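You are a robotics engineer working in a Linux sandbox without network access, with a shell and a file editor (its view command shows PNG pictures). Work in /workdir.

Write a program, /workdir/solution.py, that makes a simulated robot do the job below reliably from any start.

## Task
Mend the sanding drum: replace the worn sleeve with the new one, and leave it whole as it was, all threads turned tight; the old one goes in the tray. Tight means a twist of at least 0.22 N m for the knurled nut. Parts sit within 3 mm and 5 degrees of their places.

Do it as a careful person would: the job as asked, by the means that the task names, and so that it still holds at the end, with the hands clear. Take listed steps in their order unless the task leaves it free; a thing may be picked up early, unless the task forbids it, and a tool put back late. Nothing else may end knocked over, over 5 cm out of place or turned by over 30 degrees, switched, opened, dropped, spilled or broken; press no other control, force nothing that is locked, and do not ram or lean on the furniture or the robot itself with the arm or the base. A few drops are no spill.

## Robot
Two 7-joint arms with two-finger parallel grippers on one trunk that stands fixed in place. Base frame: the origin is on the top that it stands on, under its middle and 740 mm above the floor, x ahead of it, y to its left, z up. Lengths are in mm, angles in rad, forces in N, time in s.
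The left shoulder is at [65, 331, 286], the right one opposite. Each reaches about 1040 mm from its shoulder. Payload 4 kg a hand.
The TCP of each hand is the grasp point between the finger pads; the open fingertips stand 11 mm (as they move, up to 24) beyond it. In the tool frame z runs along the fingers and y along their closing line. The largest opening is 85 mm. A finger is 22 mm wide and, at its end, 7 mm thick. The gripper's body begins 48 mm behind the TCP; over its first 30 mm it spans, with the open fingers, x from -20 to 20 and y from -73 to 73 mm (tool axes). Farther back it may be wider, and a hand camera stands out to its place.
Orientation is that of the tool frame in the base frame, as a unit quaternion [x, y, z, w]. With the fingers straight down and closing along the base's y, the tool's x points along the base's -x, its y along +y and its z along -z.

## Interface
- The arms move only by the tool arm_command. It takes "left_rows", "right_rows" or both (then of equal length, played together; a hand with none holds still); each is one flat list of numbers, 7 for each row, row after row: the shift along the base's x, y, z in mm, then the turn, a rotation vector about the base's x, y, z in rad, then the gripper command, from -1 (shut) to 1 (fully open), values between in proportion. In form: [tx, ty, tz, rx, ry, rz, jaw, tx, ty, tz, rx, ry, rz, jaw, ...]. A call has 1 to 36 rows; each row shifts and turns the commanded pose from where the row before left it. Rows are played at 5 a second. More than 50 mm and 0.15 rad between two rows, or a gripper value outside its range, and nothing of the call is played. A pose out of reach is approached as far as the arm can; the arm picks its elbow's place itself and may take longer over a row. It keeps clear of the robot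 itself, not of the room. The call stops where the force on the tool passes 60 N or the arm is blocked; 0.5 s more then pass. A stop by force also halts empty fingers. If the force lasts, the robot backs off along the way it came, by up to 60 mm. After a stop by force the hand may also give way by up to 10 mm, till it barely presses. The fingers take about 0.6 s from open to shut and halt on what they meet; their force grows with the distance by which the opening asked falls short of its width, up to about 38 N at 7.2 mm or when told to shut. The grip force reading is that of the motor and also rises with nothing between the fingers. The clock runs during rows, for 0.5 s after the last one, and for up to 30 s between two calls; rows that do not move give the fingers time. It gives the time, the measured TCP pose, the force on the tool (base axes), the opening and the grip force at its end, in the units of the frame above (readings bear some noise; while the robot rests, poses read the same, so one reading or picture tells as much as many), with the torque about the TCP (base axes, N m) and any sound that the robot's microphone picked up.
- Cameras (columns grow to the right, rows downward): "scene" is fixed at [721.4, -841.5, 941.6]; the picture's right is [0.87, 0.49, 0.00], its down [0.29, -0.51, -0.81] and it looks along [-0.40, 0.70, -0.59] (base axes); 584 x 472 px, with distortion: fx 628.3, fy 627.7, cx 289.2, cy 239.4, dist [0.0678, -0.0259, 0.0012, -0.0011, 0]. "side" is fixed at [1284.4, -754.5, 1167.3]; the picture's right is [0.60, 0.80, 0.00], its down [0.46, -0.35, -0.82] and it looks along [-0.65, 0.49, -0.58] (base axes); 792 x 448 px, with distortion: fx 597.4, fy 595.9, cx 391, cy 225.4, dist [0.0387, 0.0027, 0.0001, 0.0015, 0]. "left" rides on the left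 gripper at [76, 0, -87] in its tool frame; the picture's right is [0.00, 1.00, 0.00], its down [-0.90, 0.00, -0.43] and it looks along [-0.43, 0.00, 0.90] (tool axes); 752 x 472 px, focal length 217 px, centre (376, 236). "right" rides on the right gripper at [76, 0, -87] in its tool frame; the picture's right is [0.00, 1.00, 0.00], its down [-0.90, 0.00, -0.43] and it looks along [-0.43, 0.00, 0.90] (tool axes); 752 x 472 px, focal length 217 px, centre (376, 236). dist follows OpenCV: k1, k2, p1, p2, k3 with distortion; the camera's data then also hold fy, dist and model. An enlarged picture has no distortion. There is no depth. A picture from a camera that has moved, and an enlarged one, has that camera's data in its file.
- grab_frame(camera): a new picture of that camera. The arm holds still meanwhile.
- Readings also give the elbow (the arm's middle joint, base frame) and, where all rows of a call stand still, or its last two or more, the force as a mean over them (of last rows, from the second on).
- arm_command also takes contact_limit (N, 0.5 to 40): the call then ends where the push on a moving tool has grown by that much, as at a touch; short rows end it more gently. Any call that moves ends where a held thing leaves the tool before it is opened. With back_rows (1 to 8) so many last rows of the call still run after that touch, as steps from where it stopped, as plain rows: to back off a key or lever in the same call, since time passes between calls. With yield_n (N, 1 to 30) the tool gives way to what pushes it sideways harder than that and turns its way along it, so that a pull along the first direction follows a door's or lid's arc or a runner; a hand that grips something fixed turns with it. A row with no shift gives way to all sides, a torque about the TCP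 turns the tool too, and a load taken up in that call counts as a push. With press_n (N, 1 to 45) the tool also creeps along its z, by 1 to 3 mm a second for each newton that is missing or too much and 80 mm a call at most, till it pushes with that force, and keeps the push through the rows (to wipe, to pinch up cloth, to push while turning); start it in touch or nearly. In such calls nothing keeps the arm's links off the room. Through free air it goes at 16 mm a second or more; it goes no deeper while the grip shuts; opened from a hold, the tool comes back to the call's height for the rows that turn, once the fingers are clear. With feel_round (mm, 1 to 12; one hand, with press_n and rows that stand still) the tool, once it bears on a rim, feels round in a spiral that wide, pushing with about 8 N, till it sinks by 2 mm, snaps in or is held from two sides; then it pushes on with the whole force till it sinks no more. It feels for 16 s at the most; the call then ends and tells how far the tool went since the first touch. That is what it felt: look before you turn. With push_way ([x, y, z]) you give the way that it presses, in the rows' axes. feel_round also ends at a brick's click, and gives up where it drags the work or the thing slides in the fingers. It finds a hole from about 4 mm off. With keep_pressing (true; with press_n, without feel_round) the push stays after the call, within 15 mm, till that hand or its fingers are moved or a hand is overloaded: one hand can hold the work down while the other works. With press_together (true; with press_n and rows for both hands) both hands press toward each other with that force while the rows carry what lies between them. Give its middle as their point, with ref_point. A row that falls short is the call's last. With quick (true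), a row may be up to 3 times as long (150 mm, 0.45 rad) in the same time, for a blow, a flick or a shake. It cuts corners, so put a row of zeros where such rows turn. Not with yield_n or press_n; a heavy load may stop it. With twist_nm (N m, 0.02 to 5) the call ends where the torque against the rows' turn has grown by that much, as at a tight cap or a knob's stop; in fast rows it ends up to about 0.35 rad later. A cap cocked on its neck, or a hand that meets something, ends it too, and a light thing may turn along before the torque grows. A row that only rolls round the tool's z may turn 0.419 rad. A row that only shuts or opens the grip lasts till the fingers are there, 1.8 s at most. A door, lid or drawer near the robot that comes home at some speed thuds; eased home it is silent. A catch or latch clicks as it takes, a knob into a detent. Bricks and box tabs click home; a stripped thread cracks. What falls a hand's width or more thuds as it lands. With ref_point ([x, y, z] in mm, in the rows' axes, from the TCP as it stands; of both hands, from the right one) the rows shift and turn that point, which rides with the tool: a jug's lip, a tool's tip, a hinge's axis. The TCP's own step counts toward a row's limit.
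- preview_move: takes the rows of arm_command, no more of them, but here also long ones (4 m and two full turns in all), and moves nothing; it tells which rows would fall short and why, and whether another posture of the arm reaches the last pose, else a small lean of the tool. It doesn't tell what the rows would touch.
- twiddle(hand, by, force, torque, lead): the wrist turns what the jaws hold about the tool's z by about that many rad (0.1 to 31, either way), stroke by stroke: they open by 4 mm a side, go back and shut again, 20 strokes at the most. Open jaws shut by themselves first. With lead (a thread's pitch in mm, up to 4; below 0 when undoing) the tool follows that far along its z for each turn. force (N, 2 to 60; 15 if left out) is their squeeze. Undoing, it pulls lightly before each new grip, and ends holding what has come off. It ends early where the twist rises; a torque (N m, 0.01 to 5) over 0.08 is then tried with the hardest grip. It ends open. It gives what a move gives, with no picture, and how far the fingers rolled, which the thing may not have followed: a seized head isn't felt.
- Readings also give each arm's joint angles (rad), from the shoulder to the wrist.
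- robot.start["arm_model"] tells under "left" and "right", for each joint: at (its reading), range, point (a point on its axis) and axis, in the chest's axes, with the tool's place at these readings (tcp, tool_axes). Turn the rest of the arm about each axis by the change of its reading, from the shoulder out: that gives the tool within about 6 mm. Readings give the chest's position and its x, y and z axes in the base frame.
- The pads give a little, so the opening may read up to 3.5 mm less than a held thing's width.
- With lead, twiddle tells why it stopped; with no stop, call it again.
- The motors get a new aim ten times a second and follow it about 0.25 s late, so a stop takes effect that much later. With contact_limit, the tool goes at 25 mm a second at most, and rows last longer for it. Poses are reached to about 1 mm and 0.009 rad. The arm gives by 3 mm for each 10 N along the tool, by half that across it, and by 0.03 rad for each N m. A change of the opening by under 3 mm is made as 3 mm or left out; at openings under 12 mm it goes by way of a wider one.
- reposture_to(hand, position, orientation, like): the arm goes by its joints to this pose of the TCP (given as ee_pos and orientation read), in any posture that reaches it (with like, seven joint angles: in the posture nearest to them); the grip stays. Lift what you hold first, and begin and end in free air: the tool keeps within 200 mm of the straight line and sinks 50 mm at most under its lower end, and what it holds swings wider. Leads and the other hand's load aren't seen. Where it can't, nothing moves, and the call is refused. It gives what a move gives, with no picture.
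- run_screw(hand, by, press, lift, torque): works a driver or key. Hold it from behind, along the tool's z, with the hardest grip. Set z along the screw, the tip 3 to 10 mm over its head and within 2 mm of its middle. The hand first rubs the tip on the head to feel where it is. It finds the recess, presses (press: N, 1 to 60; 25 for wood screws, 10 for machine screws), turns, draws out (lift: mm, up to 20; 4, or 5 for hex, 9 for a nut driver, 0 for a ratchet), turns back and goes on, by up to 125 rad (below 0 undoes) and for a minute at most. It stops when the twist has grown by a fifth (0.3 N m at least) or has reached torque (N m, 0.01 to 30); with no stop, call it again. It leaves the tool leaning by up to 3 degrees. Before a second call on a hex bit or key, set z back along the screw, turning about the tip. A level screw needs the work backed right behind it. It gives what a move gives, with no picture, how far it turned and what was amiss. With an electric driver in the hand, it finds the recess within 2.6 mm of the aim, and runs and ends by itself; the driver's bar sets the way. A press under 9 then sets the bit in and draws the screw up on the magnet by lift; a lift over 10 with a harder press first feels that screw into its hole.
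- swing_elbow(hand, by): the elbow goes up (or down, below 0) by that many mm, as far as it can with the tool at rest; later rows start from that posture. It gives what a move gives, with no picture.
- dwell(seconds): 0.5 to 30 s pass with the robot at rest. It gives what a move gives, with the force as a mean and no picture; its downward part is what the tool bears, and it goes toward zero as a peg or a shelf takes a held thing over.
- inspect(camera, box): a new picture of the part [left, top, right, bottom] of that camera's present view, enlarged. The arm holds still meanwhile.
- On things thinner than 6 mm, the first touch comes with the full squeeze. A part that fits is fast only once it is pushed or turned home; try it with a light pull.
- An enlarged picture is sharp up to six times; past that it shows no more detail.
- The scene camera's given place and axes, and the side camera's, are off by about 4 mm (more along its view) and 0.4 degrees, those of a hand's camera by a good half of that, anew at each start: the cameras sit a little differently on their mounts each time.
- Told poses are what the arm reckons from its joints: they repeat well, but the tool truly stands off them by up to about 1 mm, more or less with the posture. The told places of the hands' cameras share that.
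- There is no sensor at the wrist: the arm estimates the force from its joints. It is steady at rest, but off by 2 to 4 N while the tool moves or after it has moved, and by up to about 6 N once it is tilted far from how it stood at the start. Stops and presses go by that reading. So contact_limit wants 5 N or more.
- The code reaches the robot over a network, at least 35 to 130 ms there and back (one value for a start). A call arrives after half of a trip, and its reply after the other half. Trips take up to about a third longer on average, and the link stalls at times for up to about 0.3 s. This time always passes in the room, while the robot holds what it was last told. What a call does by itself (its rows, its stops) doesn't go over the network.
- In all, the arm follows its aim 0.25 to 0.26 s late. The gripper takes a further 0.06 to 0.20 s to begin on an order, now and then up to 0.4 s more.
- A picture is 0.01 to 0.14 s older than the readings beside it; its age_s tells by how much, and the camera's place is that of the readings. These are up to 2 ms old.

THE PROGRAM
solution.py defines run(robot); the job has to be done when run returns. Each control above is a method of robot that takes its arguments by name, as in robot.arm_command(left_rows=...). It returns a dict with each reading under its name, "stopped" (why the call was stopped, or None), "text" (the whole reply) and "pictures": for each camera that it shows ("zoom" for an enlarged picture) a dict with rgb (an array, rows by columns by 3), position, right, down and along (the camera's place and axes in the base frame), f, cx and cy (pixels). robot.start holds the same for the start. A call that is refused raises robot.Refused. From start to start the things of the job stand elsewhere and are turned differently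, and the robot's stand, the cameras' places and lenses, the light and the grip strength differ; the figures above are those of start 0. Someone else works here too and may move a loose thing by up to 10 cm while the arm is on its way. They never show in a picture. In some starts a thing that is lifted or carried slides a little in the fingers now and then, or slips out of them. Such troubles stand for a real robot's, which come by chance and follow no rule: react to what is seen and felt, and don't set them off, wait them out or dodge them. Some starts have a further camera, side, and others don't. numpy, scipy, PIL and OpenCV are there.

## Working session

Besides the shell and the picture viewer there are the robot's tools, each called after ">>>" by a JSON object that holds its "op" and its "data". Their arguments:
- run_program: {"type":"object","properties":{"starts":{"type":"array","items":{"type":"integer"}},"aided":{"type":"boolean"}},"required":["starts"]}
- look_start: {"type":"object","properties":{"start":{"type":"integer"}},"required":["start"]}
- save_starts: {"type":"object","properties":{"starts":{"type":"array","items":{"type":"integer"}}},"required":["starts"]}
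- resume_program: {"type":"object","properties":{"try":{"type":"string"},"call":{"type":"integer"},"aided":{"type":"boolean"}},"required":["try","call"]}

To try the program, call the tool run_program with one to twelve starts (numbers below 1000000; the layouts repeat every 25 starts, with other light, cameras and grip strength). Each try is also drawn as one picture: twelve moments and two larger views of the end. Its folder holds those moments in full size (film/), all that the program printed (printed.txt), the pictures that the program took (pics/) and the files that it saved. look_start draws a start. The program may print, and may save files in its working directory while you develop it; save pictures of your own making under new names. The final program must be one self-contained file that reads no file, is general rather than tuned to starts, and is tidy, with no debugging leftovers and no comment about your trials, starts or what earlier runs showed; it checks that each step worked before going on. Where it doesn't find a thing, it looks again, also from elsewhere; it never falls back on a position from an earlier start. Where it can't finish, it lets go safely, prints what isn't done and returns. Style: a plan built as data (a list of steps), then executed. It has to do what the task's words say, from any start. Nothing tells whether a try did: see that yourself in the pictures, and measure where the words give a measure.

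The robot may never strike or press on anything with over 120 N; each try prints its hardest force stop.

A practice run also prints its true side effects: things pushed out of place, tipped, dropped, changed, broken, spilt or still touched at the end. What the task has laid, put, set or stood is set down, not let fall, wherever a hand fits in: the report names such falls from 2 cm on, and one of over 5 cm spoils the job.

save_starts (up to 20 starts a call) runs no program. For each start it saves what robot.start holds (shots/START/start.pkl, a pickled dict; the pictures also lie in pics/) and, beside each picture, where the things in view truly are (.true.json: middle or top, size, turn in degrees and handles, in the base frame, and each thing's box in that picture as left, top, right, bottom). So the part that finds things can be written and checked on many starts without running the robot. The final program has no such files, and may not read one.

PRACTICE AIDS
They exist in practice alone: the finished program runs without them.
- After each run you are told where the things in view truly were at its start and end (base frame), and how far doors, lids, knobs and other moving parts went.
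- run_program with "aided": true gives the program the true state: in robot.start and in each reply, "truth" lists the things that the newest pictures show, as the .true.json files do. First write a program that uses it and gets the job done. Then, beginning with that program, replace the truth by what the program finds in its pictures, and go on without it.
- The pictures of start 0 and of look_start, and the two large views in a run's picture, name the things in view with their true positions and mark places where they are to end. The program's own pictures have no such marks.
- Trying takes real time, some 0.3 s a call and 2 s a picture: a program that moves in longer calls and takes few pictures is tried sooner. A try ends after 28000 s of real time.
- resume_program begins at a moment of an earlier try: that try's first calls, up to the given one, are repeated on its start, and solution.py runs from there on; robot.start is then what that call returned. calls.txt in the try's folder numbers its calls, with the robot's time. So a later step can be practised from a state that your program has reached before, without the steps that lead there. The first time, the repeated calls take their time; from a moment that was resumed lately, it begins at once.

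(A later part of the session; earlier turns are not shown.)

```bash
cd /workdir && cat src/a_head.py src/d_room.py
```

```text
"""Replace the worn sleeve of a sanding drum.

One hand does the work while the other arm stands upright out of its way.
Things are found by their colour in wide pictures and measured by fitting
their outline in enlarged ones.  Units are mm, rad and N, in the base frame.
"""
import contextlib
import itertools
import math
from collections import namedtuple

import cv2
import numpy as np
from scipy.optimize import minimize
from scipy.spatial.transform import Rotation

UP = np.array([0.0, 0.0, 1.0])

# A round part.  profile: (radius, height above its middle) of the rims that make its outline;
# seat: the height of its middle on the drum; grip: from its middle up to the TCP;
# opening and squeeze: the openings asked for to go round it and to hold it.  A sleeve is
# held lightly, since it would go oval in a hard grip and pinch the loose rubber core.
Part = namedtuple("Part", "name colour radius height profile seat grip opening squeeze")
NUT = Part("nut", "brass", 18, 17, ((17.7, 7.6), (17.1, 8.5)), 153.5, 17.5, 50, 0)
NUT_BORE = NUT._replace(name="nut's bore", profile=((6.33, 8.5),))
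NUT_FACE = NUT._replace(name="nut's face", profile=((17.1, 8.5),))
KNURL = ((17.7, -5.7), (17.7, 5.7))  # the nut's outline when it stands on its edge
RING = Part("ring", "blue", 29, 12, ((29, -6), (29, 5), (28, 6)), 139, 17, 74, 0)
WORN = Part("worn sleeve", "tan", 26, 74, ((25.6, -37), (25.6, 37)), 95, 29, 74, 48.5)
NEW = WORN._replace(name="new sleeve", colour="red")

FLANGE_TOP = 58.0
CORE_TOP = 133.0
RING_TOP = 145.0
STUD_TOP = 163.0
THREAD_START = 164.0  # the nut's middle where its thread first takes
PITCH = 1.75
STROKE = 2.0  # rad that the nut is turned between two grips
LEAD = PITCH * STROKE / math.tau
LIGHT_SQUEEZE = 32.5  # an opening at which the fingers slip on the nut before it is tight
TIGHT = 0.40  # N m: well over the 0.22 asked for, to cover the error of the arm's estimate
FIRM = 0.65  # N m: the nut is turned no harder than this

TRAY_SIZE = np.array([150.0, 130.0, 40.0])
TRAY_FLOOR = 4.0

# Bounds of hue (degrees) and saturation, once a camera's colour cast is taken out.
COLOURS = {
    "blue": ((208, 240), (0.45, 1.1)),
    "brass": ((30, 62), (0.33, 1.1)),
    "yellow": ((38, 58), (0.50, 1.1)),
    "red": ((-10, 19), (0.38, 1.1)),
    "tan": ((21, 42), (0.22, 0.74)),
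    "bench": ((200, 228), (0.14, 0.40)),
}

Pose = namedtuple("Pose", "centre axis")  # of a thing, in the base frame or in the tool's
Tool = namedtuple("Tool", "point frame")  # the TCP, and the tool's axes as columns


class Setback(Exception):
    """Something didn't work; a fresh look and another attempt may mend it."""


class Refusal(Setback):
    """The robot refused a call, and nothing has moved."""


def unit(vector):
    return np.asarray(vector, float) / np.linalg.norm(vector)


def heading(angle):
    return np.array([math.cos(angle), math.sin(angle), 0.0])


def wrap(angle):
    return (angle + math.pi) % math.tau - math.pi


def turn(rotation_vector):
    return Rotation.from_rotvec(rotation_vector).as_matrix()


def angle_between(a, b):
    return math.acos(np.clip(unit(a) @ unit(b), -1, 1))


def align(a, b):
    """The least rotation that takes the direction a to b."""
    normal = np.cross(a, b)
    return turn(normal / max(np.linalg.norm(normal), 1e-9) * angle_between(a, b))


def flat_distance(a, b):
    return math.hypot(a[0] - b[0], a[1] - b[1])


def upright(place, z):
    return Pose(np.array([place[0], place[1], z], float), UP)


def is_lying(pose):
    return abs(pose.axis[2]) < 0.5


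# ---------------------------------------------------------------- the room to move in

# The robot's own mast, as capsules: two ends and a radius.
MAST = [((0, 0, 0), (0, 0, 25), 52), ((-100, 15, 88), (55, 15, 88), 19),
        ((-100, -15, 88), (55, -15, 88), 19), ((0, 0, 100), (-155, 0, 735), 19)]

CELL = 10.0
GRID_CORNER = np.array([-500.0, -900.0])
GRID = np.stack(np.meshgrid(np.arange(135) * CELL + GRID_CORNER[0],
                            np.arange(181) * CELL + GRID_CORNER[1], [0.0], indexing="ij"), -1)[:, :, 0]


def hand_spheres(opening):
    """The gripper, its cameras and the wrist as spheres in the tool frame: x, y, z, radius."""
    half = opening / 2
    finger = [(0, half + 4, 8, 11), (0, half + 8, -12, 14), (0, half + 12, -35, 17),
              (0, half + 8, -58, 22), (50, 24, -155, 28)]
    middle = [(0, 0, -72, 25), (82, 0, -92, 25), (50, 0, -105, 16), (-32, 0, -125, 32)]
    middle += [(0, 0, z, 46) for z in (-115, -160, -210, -260, -310)]
    return np.array(middle + finger + [(x, -y, z, r) for x, y, z, r in finger], float)


def capsule_gaps(spheres, capsules):
    """For each sphere, the gap to the nearest capsule."""
    starts, ends, radii = (np.array(column, float) for column in zip(*capsules))
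    spans = ends - starts
    offsets = spheres[:, None, :3] - starts
    along = np.clip(np.sum(offsets * spans, -1) / np.maximum(np.sum(spans * spans, -1), 1e-9), 0, 1)
    gaps = np.linalg.norm(offsets - along[..., None] * spans, axis=-1) - radii
    return gaps.min(1) - spheres[:, 3]


def cells_of(points):
    return np.round((np.asarray(points)[..., :2] - GRID_CORNER) / CELL).astype(np.int32)


def at_cells(layer, points):
    cells = np.clip(cells_of(points), 0, np.array(layer.shape) - 1)
    return layer[cells[..., 0], cells[..., 1]]


def convex_mask(points):
    """The cells of the grid that lie between these points."""
    corners = cv2.convexHull(cells_of(points)[:, ::-1].copy())
    return cv2.fillConvexPoly(np.zeros(GRID.shape[:2], np.uint8), corners, 1) > 0


def depth_in(mask):
    """For each cell of the grid, how far within the mask it lies; below 0 outside it."""
    inside, outside = (cv2.distanceTransform(side.astype(np.uint8), cv2.DIST_L2, 5) for side in (mask, ~mask))
    return (np.minimum(inside, 100) - np.minimum(outside, 100)) * CELL


def opened(mask, width):
    """A mask without its specks and strips of less than this many cells."""
    return cv2.morphologyEx(mask.astype(np.uint8), cv2.MORPH_OPEN, np.ones((width, width), np.uint8)) > 0


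def bare_cells(view, from_drum):
    """The cells that have, in a view, the colour of the bench round the drum."""
    shown = view.shows(GRID)
    rgb = cv2.medianBlur(view.sample(view.project(GRID)), 3) + 0.01
    tone, light = np.log(rgb[..., [2, 1]] / rgb[..., :1]), np.log(rgb.sum(-1))
    near = shown & (from_drum > 80) & (from_drum < 220) & (tone[..., 0] > 0.15)
    if near.sum() < 30:
        return near
    own_tone, own_light = np.median(tone[near], 0), np.median(light[near])
    return (shown & (np.linalg.norm(tone - own_tone, axis=-1) < 0.45 * np.linalg.norm(own_tone))
            & (np.abs(light - own_light + 0.15) < 0.65))


def touching(points, radius, capsules):
    """For a grid of points, which lie within this distance of a capsule."""
    spheres = np.insert(points.reshape(-1, 3), 3, radius, axis=1)
    return capsule_gaps(spheres, capsules).reshape(points.shape[:2]) < 0


class Bench:
    """Where the bench top is bare, and where something unknown stands on it or beyond it."""

    def __init__(self, views, drum, known, indoors):
        """known: capsules of the things whose places are known; indoors: points in the room."""
        from_drum = np.linalg.norm(GRID[..., :2] - drum[:2], axis=-1)
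        seen = np.array([opened(bare_cells(view, from_drum), 3) for view in views])
        hidden = np.array([np.any([touching(GRID + share * (view.position - GRID), 10, known)
                                   for share in np.arange(0.1, 0.9, 0.08)], 0) for view in views])
        count, labels = cv2.connectedComponents((seen.sum(0) >= 2).astype(np.uint8))
        bare = np.isin(labels, [k for k in range(1, count) if np.sum((labels == k) & (from_drum < 200)) > 30])
        if bare.sum() < 100:
            raise Setback("the bench top was not recognised")
        whole = convex_mask(cv2.boxPoints(cv2.minAreaRect(GRID[bare][:, :2].astype(np.float32))))
        explained = touching(GRID + 20 * UP, 45, known) | hidden.all(0)
        unknown = opened(whole & ~bare & ~opened((seen & ~hidden).any(0), 5) & ~explained, 5)
        self.bare_around = depth_in(bare)
        self.to_edge = depth_in(convex_mask(GRID[bare]))
        self.to_unknown = depth_in(~unknown)
        self.to_walls = 90 + depth_in(convex_mask(np.vstack([GRID[bare], indoors])))

    def is_open(self, point):
        """Whether a point is over the bench, and not within some unknown thing."""
        return at_cells(self.to_unknown, point) > -15 and at_cells(self.to_edge, point) > -60

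    def gaps(self, spheres):
        """For each sphere, the gap to unknown things, which are taken to be steep and 280 mm high."""
        beside = at_cells(self.to_unknown, spheres) + 0.15 * spheres[:, 2]
        gaps = np.minimum(np.maximum(beside, spheres[:, 2] - 280), at_cells(self.to_walls, spheres))
        return gaps - spheres[:, 3]
```

```bash
cd /workdir && sed -n 1,400p src/e_job.py
```

```text
# ---------------------------------------------------------------- the job

HOVER = 45.0  # how far above its goal the hand stops to look
CRUISE = 205.0  # the height at which the empty hand passes over the drum
ATTEMPTS = 8
RECOGNISED = 0.55  # the share of a part's outline that has to be seen
LEVEL_AXES = [heading(angle) for angle in np.arange(12) * math.pi / 12]
DRUM_FEATURES = [("blue", lambda pose: rims(RING, pose)),
                 ("brass", lambda pose: rims(NUT, upright(pose.centre, NUT.seat)))]

# Where the hand goes to look over the bench: x, y away from its own side, z and yaw.
LOOKOUTS = [(170, -60, 360, 0.0), (190, 110, 360, 0.0), (230, 230, 360, 0.0),
            (330, 60, 380, 0.0), (150, 60, 400, 1.6), (280, -150, 380, -0.6)]

# A part in the fingers.  hold: its pose in the tool frame; bias: what the camera makes of
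# the squeeze and of the pads' mirror images, as a false change of that pose; quarters: by
# how many quarter turns it has fallen over.
Load = namedtuple("Load", "part hold bias quarters")
MOST_BIAS = np.array([[2.5], [0.05]])


def features_of(part):
    return [(part.colour, lambda pose: rims(part, pose))]


def sight_tray(views):
    pose, score = spot(views, [("yellow", tray_corners)], TRAY_SIZE[2] / 2, LEVEL_AXES)
    return pose if score > 0.6 else None


class Job:
    """What is known about the things on the bench, and the steps that the plan is made of."""

    def __init__(self, robot):
        self.robot = robot
        readings = dict(robot.start)
        self.hands = [Hand(robot, name, readings) for name in ("left", "right")]
        self.hand = self.worker = None
        self.drum = self.tray = self.bench = None
        self.drum_yaw = 0.0
        self.poses = {}
        self.load = None

    # ---- room and ways

    def other_hand(self):
        return self.hands[self.hand is self.hands[0]]

    def on_drum(self, pose):
        return flat_distance(pose.centre, self.drum) < 30

    def sits(self, pose, lowest, highest):
        """Whether a part at this pose is square on the drum's axis, between two heights."""
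        return (flat_distance(pose.centre, self.drum) < 2.5 and pose.axis[2] > 0.99
                and lowest - 3 < pose.centre[2] < highest + 2.5)

    def threaded(self, pose):
        """Whether a nut at this pose is on its thread, and not lying loose on the stud."""
        return self.sits(pose, NUT.seat, THREAD_START)

    def obstacles(self, skip=None, with_drum=True):
        other = self.other_hand()
        capsules = MAST + [(other.shoulder, other.read("elbow"), 58)]
        for hand in self.hands:
            capsules += [(hand.shoulder * [1, 1, 0], hand.shoulder, 48), (hand.shoulder, hand.shoulder, 72)]
        if self.drum is not None and with_drum:
            foot = self.drum - 10 * UP
            capsules += [(self.drum, self.drum + CORE_TOP * UP, 30), (foot, foot, 74)]
        if self.tray is not None:
            rim = tray_corners(self.tray)[4:] - 10 * UP
            capsules += [(a, b, 10) for a, b in zip(rim, np.roll(rim, 1, 0))]
        for part, pose in self.poses.items():
            if part is not skip and not self.on_drum(pose):
                half = pose.axis * max(0, part.height - part.radius) / 2
                capsules.append((pose.centre - half, pose.centre + half, part.radius))
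        return capsules

    def gap(self, tool, opening, obstacles, load=None):
        """The least gap that the arm leaves at a tool pose; -inf where it can't take that pose."""
        posture, spheres = self.hand.posture(tool), hand_spheres(opening)
        body = spheres[:, 2] < -50
        spheres[:, :3] = tool.point + spheres[:, :3] @ tool.frame.T
        if posture is None or np.any(spheres[body, 2] < spheres[body, 3]):
            return -math.inf
        forearm = [(*point, 48) for point in np.linspace(posture.elbow, posture.wrist, 6)]
        spheres = np.vstack([spheres, forearm])
        gap = capsule_gaps(spheres, obstacles).min()
        if load:  # its shape is known well, so half the room will do
            part, pose = load.part, held_pose(tool, load.hold)
            foot = pose.centre - pose.axis * part.height / 2
            points = np.array([(*point, 0) for point in (foot, *rims(part, pose, 8))])
            gap = min(gap, 2 * capsule_gaps(points, obstacles).min())
        return gap if self.bench is None else min(gap, max(self.bench.gaps(spheres).min(), -12))

    def crowding(self, tools, opening, obstacles, load=None):
        """The cost of the narrowest of these tool poses; the shapes are drawn a little too large."""
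        least = math.inf
        for tool in tools:
            least = min(least, self.gap(tool, opening, obstacles, load))
            if least < -13:
                return math.inf
        return (max(0.0, 35 - least) / 12) ** 2 + 2 * max(0.0, 6 - least)

    def route_to(self, goal):
        """The shortest way across to above a tool pose that has room, or None."""
        hand, start, obstacles = self.hand, self.hand.aim, self.obstacles()
        least, best = math.inf, None
        for cost, *choice in detours(start, goal):
            if cost >= least:
                break
            route = route_between(start, goal, *choice)
            if route[0].point[2] > start.point[2] + 2 and hand.posture(route[0]) is None:
                continue
            cost += self.crowding(route[1:], hand.read("width"), obstacles, self.load)
            if cost < least:
                least, best = cost, route
        return best

    def travel(self, goal):
        """Go up, across and down to a tool pose; where the arm can't go on, another route is taken."""
        if np.abs(way_between(self.hand.aim, goal)).max() < 1e-3:
            return
        for _ in range(10):
            route = self.route_to(goal)
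            if route is None:
                break
            if all(self.hand.move_to(tool) for tool in [*route[::5], goal]):
                return
        raise Setback("no free way was found")

    def rise_clear(self, part, pose):
        """How far a part has to rise from a pose to be carried off."""
        if self.on_drum(pose):
            return max(16, STUD_TOP + 16 + part.height / 2 - pose.centre[2])
        return HOVER + 15 * self.over_tray(pose.centre)

    def best_approach(self, part, hold, pose, yaw):
        """The cost and the tool pose of the roomiest way to hold a part at a pose, near a yaw."""
        on_drum = self.on_drum(pose)
        obstacles = self.obstacles(part, with_drum=not on_drum)
        best = (math.inf, None)
        for angle in math.atan2(pose.axis[1], pose.axis[0]) + np.arange(24) * math.tau / 24:
            tool = tool_for(hold, pose, angle)
            if abs(tool.frame[2, 1]) > 0.1 or tool.frame[2, 2] > -0.6:
                continue
            top = max(tool.point[2] + max(HOVER, self.rise_clear(part, pose)), CRUISE)
            cost = self.crowding((at_height(tool, z) for z in np.linspace(tool.point[2], top, 4)),
                                 part.opening, obstacles)
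            cost += 0.5 * abs(wrap(yaw_of(tool) - yaw))
            cost += 0.8 * abs(wrap(yaw_of(tool) - self.drum_yaw)) * on_drum
            if cost < best[0]:
                best = (cost, tool)
        return best

    def plan_grip(self, part, target):
        """The hold and the tool pose of the best grip for taking a part to a target, or two Nones."""
        pose = self.poses[part]
        lying = is_lying(pose)
        leans = [0, 0.2, -0.2, 0.35, -0.35] + [0.5, -0.5] * (part.height > 30)
        ends = [pose, Pose(pose.centre, -pose.axis)] if lying else [pose]
        least, best = math.inf, (None, None)
        for lean, end in itertools.product(leans, ends):
            hold, cost = planned_hold(part, lean, lying), abs(lean) * (8 if part.height > 30 else 30)
            if cost >= least:
                continue
            taking, tool = self.best_approach(part, hold, end, yaw_of(self.hand.aim))
            if tool is not None and not lying:
                cost += self.best_approach(part, hold, target, yaw_of(tool))[0]
            if cost + taking < least and self.route_to(at_height(tool, CRUISE)):
                least, best = cost + taking, (hold, tool)
        return best

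    def best_place(self, part, use):
        """The best bare place for a use: near the drum, well in from the bench's edge, and roomy.

        use gives the cost of a place and the tool pose for it.  Gives the place and that pose.
        """
        places = GRID[::2, ::2].reshape(-1, 3)
        to_edge = at_cells(self.bench.to_edge, places)
        spheres = np.column_stack([places + 20 * UP, np.zeros(len(places))])
        room = np.min([at_cells(self.bench.bare_around, places), to_edge - 15,
                       capsule_gaps(spheres, self.obstacles(part))], 0)
        beyond = at_cells(self.bench.to_edge, 2 * places - self.drum)
        cost = (np.linalg.norm(places - self.drum, axis=1) / 25 + np.square(np.clip(70 - room, 0, None) / 18)
                + np.square(np.clip(130 - to_edge, 0, None) / 40) + np.clip(100 - beyond, 0, 100) / 60)
        cost[(room < part.radius + 12) | self.over_tray(places)] = math.inf
        least, best = math.inf, None
        for k in np.argsort(cost)[:300]:
            if cost[k] >= least:
                break
            more, tool = use(places[k])
            if cost[k] + more < least and self.route_to(at_height(tool, CRUISE)):
                least, best = cost[k] + more, (places[k], tool)
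        if best is None:
            raise Setback(f"there is no free place for the {part.name}")
        return best

    def free_place(self, part):
        """A pose on the bench at which to leave a part."""
        def use(place):
            pose = upright(place, part.height / 2)
            return self.best_approach(part, planned_hold(part), pose, self.drum_yaw)

        return upright(self.best_place(part, use)[0], part.height / 2)

    def turning_place(self, part, quarters):
        """A place on the bench, and a yaw, with room for the wrist's whole swing."""
        obstacles, swept = self.obstacles(part), []
        for _, start, end in quarter_turns(part, quarters, np.zeros(3), 0.0):
            aloft = route_between(shifted(start, 30 * UP), shifted(end, HOVER * UP), 0, 0, 0)
            swept += [start, end, *aloft[::5]]

        def cost(place, spin):
            tools = (Tool(place + spin @ tool.point, spin @ tool.frame) for tool in swept)
            return self.crowding(tools, part.opening, obstacles)

        def use(place):
            least, yaw = min((cost(place, turn(UP * yaw)), yaw) for yaw in np.arange(24) * math.tau / 24)
            return least, looking_down(place, yaw)

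        place, tool = self.best_place(part, use)
        return place, yaw_of(tool)

    def over_tray(self, points, margin=0.0):
        sides = np.array([self.tray.axis, np.cross(UP, self.tray.axis)])
        return np.all(np.abs((points - self.tray.centre) @ sides.T) < TRAY_SIZE[:2] / 2 - margin, -1)

    def use(self, hand, work):
        """Make this the hand that moves, and stand the other arm out of its way."""
        if hand is self.hand:
            return
        if self.hand is not None:
            self.travel(self.lookouts()[0])
        self.hand = hand
        self.other_hand().stand_by(work)
        hand.barred.clear()
        hand.rise_to(400)
        hand.take_posture(hand.posture(self.lookouts()[0]).joints)

    # ---- looking

    def lookouts(self, near=None):
        sign = self.hand.sign
        tools = [looking_down((x, sign * y, z), sign * yaw) for x, y, z, yaw in LOOKOUTS]
        return tools if near is None else sorted(tools, key=lambda tool: flat_distance(tool.point, near))

    def look_from(self, lookouts):
        """Take a view from each lookout that can be reached."""
        for lookout in lookouts:
            try:
                self.travel(lookout)
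            except Setback:
                continue
            yield self.hand.look()

    def fixed_views(self):
        pictures = [self.hand.call("grab_frame", camera=name)["pictures"][name]
                    for name in ("scene", "side") if name in self.robot.start["pictures"]]
        return [View(picture, colour_cast(picture["rgb"])) for picture in pictures]

    def search(self, name, sighting):
        """Look from more and more places, first from where the hand is, till sighting gives a pose."""
        here, views = self.hand.aim, []
        near = [looking_down(at_height(here, 300).point, yaw_of(here) + side) for side in (0, 1.1, -1.1)]
        for view in self.look_from(near + self.lookouts(here.point)):
            views += [view, *self.fixed_views()] if len(views) == 3 else [view]
            if len(views) > 1 and (pose := sighting(views)):
                return pose
        raise Setback(f"the {name} was not found")

    def rests(self, part, taken):
        """The ways in which a part can come to rest: its height, its axes and a test of its place."""
        def on_bench(pose):
            return (self.bench.is_open(pose.centre) and flat_distance(pose.centre, self.drum) > 35
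                    and all(flat_distance(pose.centre, other.centre) > 25 for other in taken))

        on_top = (CORE_TOP if part.height > 30 else STUD_TOP) + part.height / 2
        ways = [(part.height / 2, [UP], on_bench), (part.radius, LEVEL_AXES, on_bench)]
        ways += [(z, [UP], self.on_drum) for z in np.linspace(part.seat, on_top, 3)]
        return ways + [(RING_TOP + part.radius, LEVEL_AXES, self.on_drum)] * (part is NUT)

    def confirm(self, part, poses):
        """Of some guesses at a part's pose, the one that a close look bears out best, or None."""
        most, best = RECOGNISED, None
        for pose in poses:
            pose = Pose(pose.centre + TRAY_FLOOR * self.over_tray(pose.centre) * UP, pose.axis)
            with contextlib.suppress(Setback):
                pose, share = fit_part(self.hand.look_closely(part, pose), part, pose,
                                       (8, 8, 12 if self.on_drum(pose) else 0.3))
                share -= 0.1 * (pose.axis[2] < 0.99)  # a tilted outline fits chance edges more easily
                if share > most:
                    most, best = share, pose
        return best

    def sight(self, part, views):
        """A part's pose of rest, from these views and a close look; or None."""
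        self.tray = sight_tray(views) or self.tray
        taken = [pose for pose in self.poses.values() if not self.on_drum(pose)]
        for _ in range(2):
            found = [spot(views, features_of(part), *way) for way in self.rests(part, taken)]
            enough = max(0.55, max(score for _, score in found) - 0.15)
            likely = [pose for pose, score in found if score > enough]
            if pose := self.confirm(part, likely):
                return pose
            taken += likely
        if part is NUT:  # in or at the yellow tray, it stands out only by its bore
            dot = darkest_dot(views, self.tray.centre - 8 * UP)
            return self.confirm(part, [upright(dot, part.height / 2)])
        return None

    def whereabouts(self, part):
        """A part's pose; one that has gone missing is looked for."""
        if part not in self.poses:
            pose = self.search(part.name, lambda views: self.sight(part, views))
            if self.on_drum(pose):
                self.travel(looking_down(self.drum + max(CRUISE, pose.centre[2] + 80) * UP, self.drum_yaw))
                pose = self.measure(part, pose, (3, 3, 8))
            self.poses[part] = pose
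        return self.poses[part]

    def follow_changes(self, view):
        """Find those loose things again whose places a view shows to be empty; a load hides parts."""
        before = {"tray": self.tray, **{part.name: pose for part, pose in self.poses.items()}}
        after = {}
        if vacated(view, "yellow", tray_corners(self.tray)):
            after["tray"] = self.tray = self.search("tray", sight_tray)
        for part, pose in [] if self.load else list(self.poses.items()):
            if not self.on_drum(pose) and vacated(view, part.colour, rims(part, pose)):
                del self.poses[part]
                after[part.name] = self.whereabouts(part)
        for name, pose in after.items():
            if flat_distance(pose.centre, before[name].centre) > 10:
                raise Setback(f"the {name} has moved")

    def measure(self, part, pose, slack=(8, 8, 0.3), view=None):
        """A part's exact pose, from an enlarged view of where it should be."""
        found, share = fit_part(view or self.hand.look_closely(part, pose), part, pose, slack)
        if share < RECOGNISED:
            raise Setback(f"the {part.name} is not where it was expected")
        return found

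    def locate(self, part, pose, *slack, view=None):
        """Measure a part and note its pose; if it isn't there, it counts as missing."""
        self.poses.pop(part, None)
        self.poses[part] = self.measure(part, pose, *slack, view=view)
        return self.poses[part]

    def see_hold(self, part, hold, slips=((0, 0),)):
        """How the camera sees a part in the fingers: its middle and its axis as two rows, or None.

        slips are the guesses, in turn, of how far it has slid and tipped.
        """
        tool = self.hand.tool
        view = self.hand.look_closely(part, held_pose(tool, hold), 20)
        best, pose = 0.5, None
        for slide, tip in slips:
            guess = held_pose(tool, Pose(hold.centre + slide * UP, turn([0, tip, 0]) @ hold.axis))
            found, share = fit_outline(view, part, guess, (5, 5, 5), 0.1)
            if part is NUT:  # its rim may be faint, but its bore is plain
                found, bore_share = fit_outline(view, NUT_BORE, found, (2, 2, 2), 0.05, 1.5)
                share = (share + bore_share) / 2
            if share > best:
                best, pose = share + 0.1, found
            if share > 0.75:
                break
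        return pose and np.array(hold_of(tool, pose))

    def measure_hold(self):
        """See whether the load has slid in the fingers by more than the camera's own error."""
        part, hold, bias, _ = self.load
        seen = self.see_hold(part, hold, [(slide, tip) for tip in (0, 0.3, -0.3) for slide in (0, 9, 18)])
        if seen is None:
            raise Setback(f"the {part.name} is not seen in the fingers")
        centre, axis = seen - bias
        slid, tipped = np.linalg.norm(centre - hold.centre), angle_between(axis, hold.axis)
        if slid > 0.6 + part.height / 60 or tipped > 0.045:
            self.load = self.load._replace(hold=Pose(centre, unit(axis)))

    # ---- handling

    def holds(self, part):
        width, force = self.hand.read("width"), self.hand.read("gripper_force")
        return abs(width - 2 * part.radius + 1) < 4.5 and force > 1.5

    def check_grip(self, part):
        if not self.holds(part):
            raise Setback(f"the {part.name} is not in the fingers")

    def come_down_to(self, goal):
        """Go to a tool pose over the bench, with a look at what is there before going down."""
        height = min(CRUISE, self.hand.aim.point[2]) if self.load else CRUISE
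        above = at_height(goal, max(goal.point[2], height))
        self.travel(above)
        self.follow_changes(self.hand.look())
        self.travel(above)
        self.hand.glide(goal, 30)

    def pick_up(self, part, target):
```

```bash
cd /workdir && sed -n 400,790p src/e_job.py
```

```text
    def pick_up(self, part, target):
        hand, planned = self.hand, self.poses[part]
        hold, tool = self.plan_grip(part, target)
        if hold is None:
            self.fetch(part)
            raise Setback(f"the {part.name} was out of reach")
        hand.set_opening(part.opening)
        if self.on_drum(planned):
            self.travel(at_height(tool, max(tool.point[2] + HOVER, CRUISE)))
        else:
            self.come_down_to(shifted(tool, self.rise_clear(part, planned) * UP))
        planned = held_pose(tool, hold)
        view = hand.look_closely(part, planned)
        pose = self.locate(part, planned, view=view)
        quarters = int(is_lying(pose))
        if part is NUT and not quarters and shows_hub(view, pose):
            pose, quarters = fit_outline(view, NUT_BORE, pose, (5, 5, 0.3), reach=5)[0], 2
        tool = Tool(pose.centre, align(planned.axis, pose.axis) @ tool.frame)
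        tool = shifted(tool, -tool.frame @ hold.centre)
        hand.glide(at_height(tool, hand.aim.point[2]))
        del self.poses[part]
        if left := hand.feel_to(tool.point[2], 9, 5):
            if left > 6:
                raise Setback(f"the fingers met something on the way to the {part.name}")
            hand.rise_to(hand.aim.point[2] + 3)
        hand.set_opening(part.squeeze)
        self.lift(part, pose, quarters)

    def lift(self, part, pose, quarters=0):
        """Note how a part that has just been gripped at a pose is held, and raise it."""
        self.check_grip(part)
        hand, in_plane = self.hand, np.array([1, 0, 1])
        centre, axis = np.array(hold_of(hand.tool, pose)) * in_plane  # the pads centre it
        hold = Pose(centre, unit(axis))
        seen = self.see_hold(part, hold)
        bias = 0.0 if seen is None else np.clip((seen - np.array(hold)) * in_plane, -MOST_BIAS, MOST_BIAS)
        self.load = Load(part, hold, bias, quarters)
        hand.rise_to(hand.aim.point[2] + self.rise_clear(part, pose), 12)
        self.check_grip(part)

    def fetch(self, part):
        """Have the other hand bring a part to where the working hand can take it."""
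        if self.hand is self.worker and not self.on_drum(self.poses[part]):
            place = self.free_place(part)
            self.use(self.other_hand(), self.poses[part].centre)
            self.pick_up(part, place)
            self.put_down_anyhow()

    def bring_over(self, target):
        """Carry the load to above a target.  Gives the tool pose that puts it there."""
        part, hand = self.load.part, self.hand
        _, tool = self.best_approach(part, self.load.hold, target, yaw_of(hand.aim))
        if tool is None:
            raise Setback(f"the place for the {part.name} can't be reached")
        hover = shifted(tool, self.rise_clear(part, target) * UP)
        if self.on_drum(target):
            self.travel(hover)
        else:
            self.come_down_to(hover)
        self.check_grip(part)
        return tool

    def lower(self, tool):
        """Take the load down till it bears on what is below; that should be at this tool pose."""
        if self.hand.feel_to(tool.point[2] - 4) > 18:
            raise Setback(f"the {self.load.part.name} didn't come to rest where it should")
        self.check_grip(self.load.part)

    def release(self, rise):
        """Open the fingers from round the load, and draw them up."""
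        self.hand.set_opening(self.load.part.opening)
        self.load = None
        self.hand.rise_to(self.hand.aim.point[2] + rise, 20)

    def let_go(self, pose):
        """Release the load at a pose, and see where it stays."""
        part = self.load.part
        self.release(max(HOVER, CRUISE * self.on_drum(pose) - self.hand.aim.point[2]))
        self.locate(part, pose, (0.5, 0.5, 8) if self.on_drum(pose) else (8, 8, 0.3))

    def set_down(self, target):
        self.lower(self.bring_over(target))
        self.let_go(target)

    def stand_up(self):
        """Turn a load that had fallen over upright, by quarter turns with a new grip for each."""
        hand, (part, hold, _, quarters) = self.hand, self.load
        place, yaw = self.turning_place(part, quarters)
        turns = list(quarter_turns(part, quarters, place, yaw))
        tool = tool_for(hold, turns[0][0], yaw)
        self.come_down_to(shifted(tool, HOVER * UP))
        self.lower(tool)
        for done, poses in enumerate(turns):
            self.turn_quarter(part, quarters - done, *poses)
        self.release(HOVER)
        pose = upright(place, part.height / 2)
        hand.ease_to(looking_down(pose.centre + (part.grip + HOVER) * UP, yaw))
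        self.locate(part, pose)

    def turn_quarter(self, part, quarters, pose, start, end):
        """Let go of the load, grip it anew at its pose, and swing it from one tool pose to the other."""
        hand = self.hand
        self.release(8)
        hand.ease_to(shifted(start, 8 * UP))
        hand.feel_to(start.point[2])
        hand.set_opening(part.squeeze)
        self.load = Load(part, hold_of(hand.tool, pose), 0.0, quarters)
        hand.rise_to(start.point[2] + 30, 12)
        self.check_grip(part)
        hand.ease_to(shifted(end, 30 * UP))
        self.lower(end)

    def slide_on(self, target):
        """Put the load over the stud, or over the core, and down to its target."""
        hand, yaw = self.hand, yaw_of(self.bring_over(target))
        self.measure_hold()
        tool = tool_for(self.load.hold, target, yaw)
        hand.glide(at_height(tool, hand.aim.point[2]))
        for felt in range(3):
            if felt:
                hand.play([np.zeros(6)] * 5, press_n=10, feel_round=3, push_way=[0, 0, -1])
            hand.feel_to(tool.point[2] - 4)
            if hand.tool.point[2] < tool.point[2] + 2.5:
                self.let_go(target)
                return
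        raise Setback(f"the {self.load.part.name} didn't go on")

    def deliver(self, part, arrived, target, put):
        """Bring a part to where it has to go, from wherever it is now."""
        if self.load is None:
            pose = self.whereabouts(part)
            if arrived(pose):
                return
            if part is NUT and self.threaded(pose):
                self.undo_nut()
            else:
                self.pick_up(part, target())
        if self.load.quarters:
            self.stand_up()
            raise Setback(f"the {part.name} had fallen over, and has been stood up again")
        put(target())
        if not arrived(self.poses[part]):
            raise Setback(f"the {part.name} is not in its place")

    # ---- turning the nut

    def at_nut(self, height, side):
        """The tool pose at the nut; side is -1 at a stroke's clockwise end, and 1 at the other."""
        return looking_down(self.drum + (height + NUT.grip) * UP, self.drum_yaw + side * STROKE / 2)

    def nut_height(self, expected):
        pose = self.locate(NUT, upright(self.drum, expected), (0.2, 0.2, 8))
        if not self.threaded(pose):
            raise Setback("the nut is not on its thread")
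        return pose.centre[2]

    def reach_for_nut(self, side):
        """Put the open fingers round the nut.  Gives its height."""
        hand = self.hand
        hand.set_opening(NUT.opening)
        self.travel(at_height(self.at_nut(0, 0), CRUISE + 10))
        height = self.nut_height(self.poses[NUT].centre[2])
        if hand.feel_to(height + NUT.grip, 9, 5):
            raise Setback("the fingers met something on the way to the nut")
        hand.swivel(self.at_nut(height, side), NUT.opening)
        return height

    def run_nut_down(self, height):
        """Spin the nut lightly to just above its seat, or till it sinks no more.  Gives its height."""
        while (strokes := min(6, int((height - NUT.seat - 0.5) / LEAD))) > 0:
            before = height
            for _ in range(strokes):
                height -= LEAD
                self.hand.swivel(self.at_nut(height, -1), LIGHT_SQUEEZE)
                self.hand.swivel(self.at_nut(height, 1), NUT.opening)
            height = self.nut_height(height)
            if before - height < 0.3 * strokes * LEAD:
                break
        return height

    def twist_nut(self, height):
        """Turn the nut on in the hardest grip, in small steps.  Gives the most twist read at rest."""
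        hand, most = self.hand, 0.0
        idle = hand.read("ft_torque")[2]
        hand.set_opening(NUT.squeeze)
        self.check_grip(NUT)
        for _ in range(20):
            hand.play([np.append(np.zeros(3), -0.06 * UP)])
            most = max(most, hand.read("ft_torque")[2] - idle)
            if most > FIRM:
                break
        hand.swivel(self.at_nut(height, 1), NUT.opening)
        return most

    # ---- the steps of the plan

    def survey(self):
        """Find the drum, the new sleeve and the tray, and see where the bench is free."""
        if self.hand is None:
            ys = [hand.tool.point[1] for hand in self.hands]
            self.use(self.hands[int(np.argmin(np.abs(ys)))], (120, 0.5 * np.mean(ys)))
        fixed, own = [], []
        for view in self.look_from(self.lookouts()):
            own.append(view)
            if len(own) < 3:
                continue
            drum, drum_score = spot(own + fixed, DRUM_FEATURES, RING.seat)
            sleeve, sleeve_score = spot(own + fixed, features_of(NEW), NEW.height / 2)
            tray = sight_tray(own + fixed)
            if tray and min(drum_score, sleeve_score) > 0.5:
                break
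            fixed = self.fixed_views()
        else:
            raise Setback("the drum, the new sleeve or the tray was not found")
        self.drum, self.poses[NEW], self.tray = drum.centre * [1, 1, 0], sleeve, tray
        cameras = [picture["position"] for picture in self.robot.start["pictures"].values()]
        self.bench = Bench(own, self.drum, self.obstacles(), cameras)
        self.worker = max(self.hands, key=lambda hand: flat_distance(hand.shoulder, self.drum))
        self.use(self.worker, self.drum)

    def measure_drum(self):
        """See the ring from three sides: that gives the drum's axis and the camera's true place."""
        hand, obstacles = self.hand, self.obstacles(with_drum=False)

        def cost(yaw):
            tools = (looking_down(self.drum + z * UP, yaw + side * STROKE / 2)
                     for side in np.linspace(-1, 1, 7) for z in (170, 210))
            return 0.3 * abs(yaw) + self.crowding(tools, NUT.opening, obstacles)

        self.drum_yaw = min(np.linspace(-3, 3, 41), key=cost)
        hand.set_opening(NUT.opening)
        hand.camera_shift = np.zeros(3)
        slopes, seen = [], []
        for side in (1, -1, 0):
            goal = at_height(self.at_nut(0, side), CRUISE)
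            if not seen:
                self.travel(at_height(self.at_nut(0, 0), CRUISE))
            hand.swivel(goal, NUT.opening)
            ring = self.measure(RING, upright(self.drum, RING.seat), (10, 10, 5))
            slopes.append(np.hstack([np.eye(3)[:, :2], -hand.tool.frame]))
            seen.append(ring.centre - RING.seat * UP)
        slopes, seen = np.vstack(slopes), np.hstack(seen)
        fit = np.linalg.lstsq(slopes, seen, rcond=None)[0]
        if np.abs(slopes @ fit - seen).max() > 1.0:
            raise Setback("the views of the drum disagree")
        self.drum, hand.camera_shift = np.append(fit[:2], 0), fit[2:]
        for part in (WORN, RING, NUT):
            self.poses[part] = upright(self.drum, part.seat)

    def undo_nut(self):
        """Turn the nut anticlockwise till a light pull lifts it off."""
        if self.load or not self.threaded(self.whereabouts(NUT)):
            return
        hand, height = self.hand, self.reach_for_nut(-1)
        for stroke in range(1, 41):
            height = min(height + LEAD, THREAD_START)
            hand.swivel(self.at_nut(height, 1), NUT.squeeze)
            self.poses[NUT] = upright(self.drum, height)
            self.check_grip(NUT)
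            if height > THREAD_START - 0.5:
                del self.poses[NUT]
                pulled = height + NUT.grip + 7
                if not hand.feel_to(pulled, 7, 2) and hand.tool.point[2] > pulled - 3:
                    self.lift(NUT, held_pose(hand.tool, planned_hold(NUT)))
                    return
            hand.swivel(self.at_nut(height, -1), NUT.opening)
            if stroke % 6 == 0:
                height = self.nut_height(height)
        raise Setback("the nut doesn't come off")

    def set_aside(self, part):
        self.deliver(part, lambda pose: not (self.on_drum(pose) or self.over_tray(pose.centre)),
                     lambda: self.free_place(part), self.set_down)

    def put_in_tray(self, part):
        self.deliver(part, lambda pose: self.over_tray(pose.centre, 20),
                     lambda: upright(self.tray.centre, TRAY_FLOOR + part.height / 2), self.set_down)

    def check_core(self):
        """See that the black core still hides the bright flange that it stands on."""
        self.travel(looking_down(self.drum + CRUISE * UP, self.drum_yaw))
        view = self.hand.look_closely(WORN, upright(self.drum, WORN.seat))
        fan = np.array([heading(self.drum_yaw + angle) for angle in np.linspace(-0.7, 0.7, 9)])
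        inner, outer = (np.median(view.sample(view.project(self.drum + FLANGE_TOP * UP + r * fan)[None]))
                        for r in (16, 26))
        if inner > 0.75 * outer:
            raise Setback("the rubber core is not on the shaft")

    def fit(self, part):
        target = upright(self.drum, THREAD_START if part is NUT else part.seat)
        self.deliver(part, lambda pose: self.sits(pose, part.seat, target.centre[2]),
                     lambda: target, self.slide_on)

    def tighten_nut(self):
        """Run the nut down and turn it on till it sits on the ring and stands the twist."""
        self.fit(NUT)
        hand, height = self.hand, self.run_nut_down(self.reach_for_nut(1))
        for _ in range(10):
            resists = hand.twiddle(TIGHT)
            hand.swivel(self.at_nut(height, 1), NUT.opening)
            before, height = height, self.nut_height(height)
            if height < NUT.seat + 1.5:
                if resists and self.twist_nut(height) > TIGHT:
                    return
            elif resists or before - height < 0.1:
                hand.rise_to(CRUISE)
                self.undo_nut()
                raise Setback("the nut didn't run down, and has been taken off again")
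        raise Setback("the nut doesn't get tight")

    def finish(self):
        """Draw the hand back, and see that the worn sleeve is still in the tray."""
        self.put_in_tray(WORN)
        view = next(self.look_from(self.lookouts(self.tray.centre)), None)
        if view is None:
            raise Setback("no lookout could be reached")
        self.follow_changes(view)

    # ---- when a step fails

    def recover(self, regrip):
        """Get into free air, with the load if it is still held.

        With regrip, the load is set down, and parts that seemed askew have to be found anew.
        """
        hand = self.hand
        if hand is None:
            return
        if self.load and not self.holds(self.load.part):
            self.load = None
        if regrip:
            self.poses = {part: pose for part, pose in self.poses.items() if pose.axis[2] > 0.99}
        if self.load is None:
            hand.set_opening(min(85.0, max(hand.opening, float(hand.read("width")) + 14)))
        over_drum = self.load and self.on_drum(held_pose(hand.tool, self.load.hold))
        with contextlib.suppress(Setback):  # far out, the arm can't rise all the way
            hand.rise_to(STUD_TOP + 30 + self.load.part.height if over_drum else CRUISE, 15)
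        if self.load and not self.holds(self.load.part):
            self.load = None
        if self.load and (regrip or hand is not self.worker):
            self.put_down_anyhow()
        self.use(self.worker or hand, self.drum)

    def put_down_anyhow(self):
        """Lower the load on to a free place till it touches, however it sits in the fingers."""
        hand, part = self.hand, self.load.part
        place = self.free_place(part)
        _, tool = self.best_approach(part, planned_hold(part), place, self.drum_yaw)
        self.travel(shifted(tool, (HOVER + 20) * UP))
        hand.feel_to(min(tool.point[2], part.radius + 10) - 8 if self.load.quarters else tool.point[2] - 8)
        self.release(HOVER)

    def attempt(self, what, step, *arguments):
        """Carry out a step, trying again after each setback.  Gives whether it worked."""
        for count in range(ATTEMPTS):
            try:
                if count:
                    self.recover(regrip=count % 3 == 0)
                step(self, *arguments)
                return True
            except (Setback, cv2.error, ValueError) as setback:
                print(f"Setback while trying to {what}: {setback}.")
        return False


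PLAN = [
    ("find the drum, the new sleeve and the tray", Job.survey),
    ("measure the drum", Job.measure_drum),
    ("undo the nut", Job.undo_nut),
    ("set the nut aside", Job.set_aside, NUT),
    ("set the ring aside", Job.set_aside, RING),
    ("put the worn sleeve in the tray", Job.put_in_tray, WORN),
    ("see that the core has stayed on the shaft", Job.check_core),
    ("fit the new sleeve", Job.fit, NEW),
    ("put the ring back", Job.fit, RING),
    ("put the nut back", Job.fit, NUT),
    ("tighten the nut", Job.tighten_nut),
    ("check the tray and clear the hand away", Job.finish),
]


def run(robot):
    job = Job(robot)
    for number, (what, *step) in enumerate(PLAN):
        if not job.attempt(what, *step):
            job.attempt("let go safely", Job.recover, True)
            print("Not done: " + "; ".join(left[0] for left in PLAN[number:]) + ".")
            return
        print(f"Done: {what}.")
```

```bash
cd /workdir && cat off.py dev_drop.py src/z_dev.py ctx.sh seg.sh; for r in 103 105 107 113 114 118; do echo == $r; grep -n "Setback\|Not done\|Done" runs/044_start$r/printed.txt | cut -c1-160; done
```

```text
exec(open('/workdir/dv.py').read())
class FakeRobot:
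    class Refused(Exception): pass
def load_job(run):
    s=pickle.load(open(f'/workdir/runs/{run}/state.pkl','rb'))
    r=FakeRobot(); r.start=s['start']
    j=Job(r)
    j.hands[0].readings.update(s['readings'])
    j.hand=j.worker=[h for h in j.hands if h.name==s['hand']][0]
    j.hand.aim=j.hand.tool
    b=j.bench=Bench.__new__(Bench); j.bench.__dict__.update(s['bench'])
    if hasattr(b,'top'):
        b.to_edge=depth_in(b.top)
        b.to_walls=90+depth_in(convex_mask(np.vstack([GRID[b.top],[p['position'] for p in r.start['pictures'].values()]])))
    j.drum,j.drum_yaw,j.tray=s['drum'],s['yaw'],Pose(*s['tray'])
    P={p.name:p for p in (NUT,RING,WORN,NEW)}
    j.poses={P[k]:Pose(*v) for k,v in s['poses'].items()}
    return j
RUNS=[f'024_start{n}' for n in (0,1,2,3,4,6,9,10,12,13,14,15)]
def rebuild(j,run):
    L=open(f'runs/{run}/log.txt').read().split('## Done')[0].split('\n')
    ns=[int(l.split()[0]) for l in L if 'grab_frame left' in l or 'grab_frame right' in l]
    j.bench=Bench([getview(run,n)[0] for n in ns],j.drum,j.obstacles(),[p['position'] for p in j.robot.start['pictures'].values()])


def dev_drop(self):
    if STATE.get('dropped'): return
    hand = self.hand
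    target = upright(self.tray.centre, TRAY_FLOOR + 37)
    self.pick_up(WORN, target)
    STATE['dropped'] = True
    share = [0.2, 0.4, 0.55, 0.7, 0.85][int(abs(self.robot.start['left_ee_pos'][0]) * 10) % 5]
    _, tool = self.best_approach(WORN, self.load.hold, target, yaw_of(hand.aim))
    route = self.route_to(shifted(tool, 60 * UP))
    k = max(1, int(share * (len(route) - 1)))
    hand.move_to(route[k])
    way = unit((self.tray.centre - self.drum) * [1, 1, 0])
    step = np.append(9 * way, np.zeros(3))
    jaw = hand.opening / 42.5 - 1
    hand.call('arm_command', **{f'{hand.name}_rows': [float(v) for j in (jaw, jaw, 0.8, 0.8, 0.8) for v in (*step, j)]})
    hand.aim, hand.opening, self.load = hand.tool, 76.5, None
    log('## DROPPED', share)
PLAN.insert(5, ("dev", dev_drop))
del PLAN[8:]


# ---- development wrapper (not part of the final program)
import pickle, time, traceback
np.set_printoptions(precision=2, suppress=True, linewidth=220)
LOG = open('log.txt', 'w')
def log(*a):
    print(*a, file=LOG, flush=True)
_call = Hand.call
STATE = {'n': 0, 'truth': {}}
def call(self, control, **k):
    STATE['n'] += 1
    try:
        r = _call(self, control, **k)
    except Setback as e:
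        log('   !', e); raise
    h = self.name
    if control in ('grab_frame', 'inspect'):
        for c, p in r['pictures'].items():
            pickle.dump({'pic': {a: b for a, b in p.items() if a != 'rgb'}, 'tool': tuple(self.tool), 'shift': self.camera_shift, 'cast': self.cast, 'truth': r.get('truth')}, open(f"p{STATE['n']:03d}.pkl", 'wb'))
        ch = []
        for t in r.get('truth') or []:
            key = (t.get('centre', t.get('top')), t.get('tilt'), t['yaw'] if 'nut' in t['name'] else '')
            nm = t['name'] + ('_top' if 'top' in t else '')
            if STATE['truth'].get(nm) != key: ch.append((nm, *key))
            STATE['truth'][nm] = key
        log(f"{STATE['n']:4d} {control} {k.get('camera')}", ch or '')
    elif control == 'preview_move':
        if 'short' in r['text']: log('   !', r['text'][:200])
    else:
        extra = [x[:130] for x in r['text'].split('\n') if not x.startswith(('left_', 'right_', 'chest', 'clock', 'right joints', 'left joints', 'stops so far', 'head'))]
        opts = {a: b for a, b in k.items() if a not in ('hand', 'position', 'orientation', 'like') and not a.endswith('_rows')}
        t = self.tool
        log(f"{STATE['n']:4d} t={r['clock']:.1f} {control[:7]} {h[0]} p={t.point} yaw={math.degrees(yaw_of(t)):.0f} tilt={math.degrees(angle_between(-t.frame[:,2],UP)):.1f} w={r[h+'_width']} g={r[h+'_gripper_force']} F={r[h+'_contact_force']} Tz={r[h+'_ft_torque'][2]} j3={r[h+'_joint angles'][2]:.1f}", opts or '', extra or '')
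    return r
Hand.call = call
_fit = fit_outline
def fit_outline(view, part, pose, *a, **k):
    p, s = _fit(view, part, pose, *a, **k)
    log(f"        fit {part.name}: {p.centre} d={p.centre - pose.centre} tilt={np.degrees(p.axis[:2])} share={s:.2f}")
    return p, s
_spot = spot
def spot(views, features, *a, **k):
    p, s = _spot(views, features, *a, **k)
    log(f"        spot {features[0][0]} in {len(views)}: {p and p.centre} {p and p.axis} score={s:.2f}")
    return p, s
def traced(name, show=None):
    f = getattr(Job, name)
    def g(self, *a, **k):
        t0 = time.process_time()
        log(f"  > {name}", *[x.name for x in a if isinstance(x, Part)])
        r = f(self, *a, **k)
        if show: log(f"  < {name}", show(self, r), f'cpu {time.process_time()-t0:.1f}')
        return r
    setattr(Job, name, g)
traced('measure_hold', lambda s, r: (s.load[1].centre, np.degrees(s.load[1].axis[:2])))
traced('lift', lambda s, r: (s.load[1].centre, np.degrees(s.load[1].axis[:2]), 'bias', np.ravel(s.load[2])))
traced('whereabouts', lambda s, r: (r.centre, r.axis))
traced('plan_grip', lambda s, r: (r[0] and np.degrees(r[0].axis[0]), r[1] and np.degrees(yaw_of(r[1]))))
traced('twist_nut', lambda s, r: r)
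traced('free_place', lambda s, r: r.centre)
traced('turning_place', lambda s, r: r); traced('stand_up'); traced('turn_quarter'); traced('recover'); traced('fetch'); traced('put_down_anyhow')
_print = print
_run = run
def run(robot):
    global print
    def print(*a, **k):
        if not str(a[0]).startswith('Done'): _print(*a, **k)
        if 'file' not in k: _print('##', *a, file=LOG, flush=True)
    t0 = time.time()
    _init = Job.__init__
    def init(self, r): _init(self, r); STATE['job'] = self
    Job.__init__ = init
    try:
        _run(robot)
    except Exception:
        print(traceback.format_exc())
    j = STATE['job']
    log('drum', j.drum, 'yaw', round(j.drum_yaw, 2), 'cam', j.hand.camera_shift)
    if j.bench is not None:
        b = j.bench; im = np.zeros((*b.to_edge.shape, 3), np.uint8); im[b.to_edge > 0] = 70; im[b.bare_around > 0] = (150, 110, 70); im[b.bare_around > 55] = (100, 200, 100); im[b.to_unknown < 0] = (0, 0, 255)
        cv2.imwrite('bench.png', cv2.resize(im[::-1, ::-1], None, fx=3, fy=3, interpolation=cv2.INTER_NEAREST))
        pickle.dump({'bench': b.__dict__, 'drum': j.drum, 'yaw': j.drum_yaw, 'tray': tuple(j.tray), 'poses': {p.name: tuple(q) for p, q in j.poses.items()}, 'hand': j.hand.name,
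                     'readings': {k: v for k, v in j.hand.readings.items() if k not in ('pictures', 'truth')},
                     'start': {**robot.start, 'truth': None, 'pictures': {k: {**v, 'rgb': v['rgb'][::8, ::8]} for k, v in robot.start['pictures'].items()}}}, open('state.pkl', 'wb'))
#!/bin/sh
# ctx.sh run nth-setback before after
n=$(grep -n "## Setback" runs/$1/log.txt | sed -n "$2p" | cut -d: -f1)
sed -n "$((n-$3)),$((n+$4))p" runs/$1/log.txt | sed -e 's/arm_com/arm/; s/repostu/rep/; s/ j3=[-0-9.]*//; s/np.float64//g; s/array//g' | cut -c1-${5:-190}
#!/bin/sh
# seg.sh run from-call to-call [width]
awk -v a=$2 -v b=$3 '{if($1 ~ /^[0-9]+$/) n=$1} n>=a && n<=b' runs/$1/log.txt | sed -e 's/arm_com/arm/; s/repostu/rep/; s/ j3=[-0-9.]*//; s/np.float64//g; s/array//g; s/the force on the tool changed by as much as was asked.*/TOUCH/; s/contact_limit/cl/' | tr -s ' ' | cut -c1-${4:-190}
== 103
1:Setback while trying to put the worn sleeve in the tray: the tray has moved.
2:Setback while trying to put the worn sleeve in the tray: the place for the worn sleeve can't be reached.
3:Setback while trying to put the worn sleeve in the tray: the place for the worn sleeve can't be reached.
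4:Setback while trying to put the worn sleeve in the tray: the worn sleeve had fallen over, and has been stood up again.
== 105
1:Setback while trying to put the worn sleeve in the tray: the worn sleeve was out of reach.
2:Setback while trying to put the worn sleeve in the tray: the worn sleeve was out of reach.
3:Setback while trying to put the worn sleeve in the tray: the worn sleeve was out of reach.
4:Setback while trying to put the worn sleeve in the tray: the worn sleeve was out of reach.
5:Setback while trying to put the worn sleeve in the tray: the worn sleeve was out of reach.
6:Setback while trying to put the worn sleeve in the tray: the worn sleeve was out of reach.
7:Setback while trying to put the worn sleeve in the tray: the worn sleeve was out of reach.
8:Setback while trying to put the worn sleeve in the tray: the worn sleeve was out of reach.
9:Not done: put the worn sleeve in the tray; see that the core has stayed on the shaft.
== 107
1:Setback while trying to put the worn sleeve in the tray: the worn sleeve was out of reach.
2:Setback while trying to put the worn sleeve in the tray: the worn sleeve was out of reach.
3:Setback while trying to put the worn sleeve in the tray: the worn sleeve was out of reach.
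4:Setback while trying to put the worn sleeve in the tray: the worn sleeve was out of reach.
5:Setback while trying to put the worn sleeve in the tray: the worn sleeve was out of reach.
6:Setback while trying to put the worn sleeve in the tray: the worn sleeve was out of reach.
7:Setback while trying to put the worn sleeve in the tray: the worn sleeve was out of reach.
8:Setback while trying to put the worn sleeve in the tray: the worn sleeve was out of reach.
9:Not done: put the worn sleeve in the tray; see that the core has stayed on the shaft.
== 113
1:Setback while trying to put the worn sleeve in the tray: the worn sleeve was out of reach.
2:Setback while trying to put the worn sleeve in the tray: the worn sleeve was out of reach.
3:Setback while trying to put the worn sleeve in the tray: the worn sleeve was out of reach.
4:Setback while trying to put the worn sleeve in the tray: the worn sleeve was out of reach.
5:Setback while trying to put the worn sleeve in the tray: the worn sleeve was out of reach.
6:Setback while trying to put the worn sleeve in the tray: the worn sleeve was out of reach.
7:Setback while trying to put the worn sleeve in the tray: the worn sleeve was out of reach.
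8:Setback while trying to put the worn sleeve in the tray: the worn sleeve was out of reach.
9:Not done: put the worn sleeve in the tray; see that the core has stayed on the shaft.
== 114
1:Setback while trying to put the worn sleeve in the tray: the worn sleeve was out of reach.
2:Setback while trying to put the worn sleeve in the tray: the worn sleeve was out of reach.
3:Setback while trying to put the worn sleeve in the tray: the worn sleeve was out of reach.
4:Setback while trying to put the worn sleeve in the tray: the worn sleeve was out of reach.
5:Setback while trying to put the worn sleeve in the tray: the worn sleeve was out of reach.
6:Setback while trying to put the worn sleeve in the tray: the worn sleeve was out of reach.
7:Setback while trying to put the worn sleeve in the tray: the worn sleeve was out of reach.
8:Setback while trying to put the worn sleeve in the tray: the worn sleeve was out of reach.
9:Not done: put the worn sleeve in the tray; see that the core has stayed on the shaft.
== 118
1:Setback while trying to put the worn sleeve in the tray: the worn sleeve was out of reach.
2:Setback while trying to put the worn sleeve in the tray: the worn sleeve was out of reach.
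3:Setback while trying to put the worn sleeve in the tray: the worn sleeve was out of reach.
4:Setback while trying to put the worn sleeve in the tray: the worn sleeve was out of reach.
5:Setback while trying to put the worn sleeve in the tray: the worn sleeve was out of reach.
6:Setback while trying to put the worn sleeve in the tray: the worn sleeve was out of reach.
7:Setback while trying to put the worn sleeve in the tray: the worn sleeve was out of reach.
8:Setback while trying to put the worn sleeve in the tray: the worn sleeve was out of reach.
9:Not done: put the worn sleeve in the tray; see that the core has stayed on the shaft.
```

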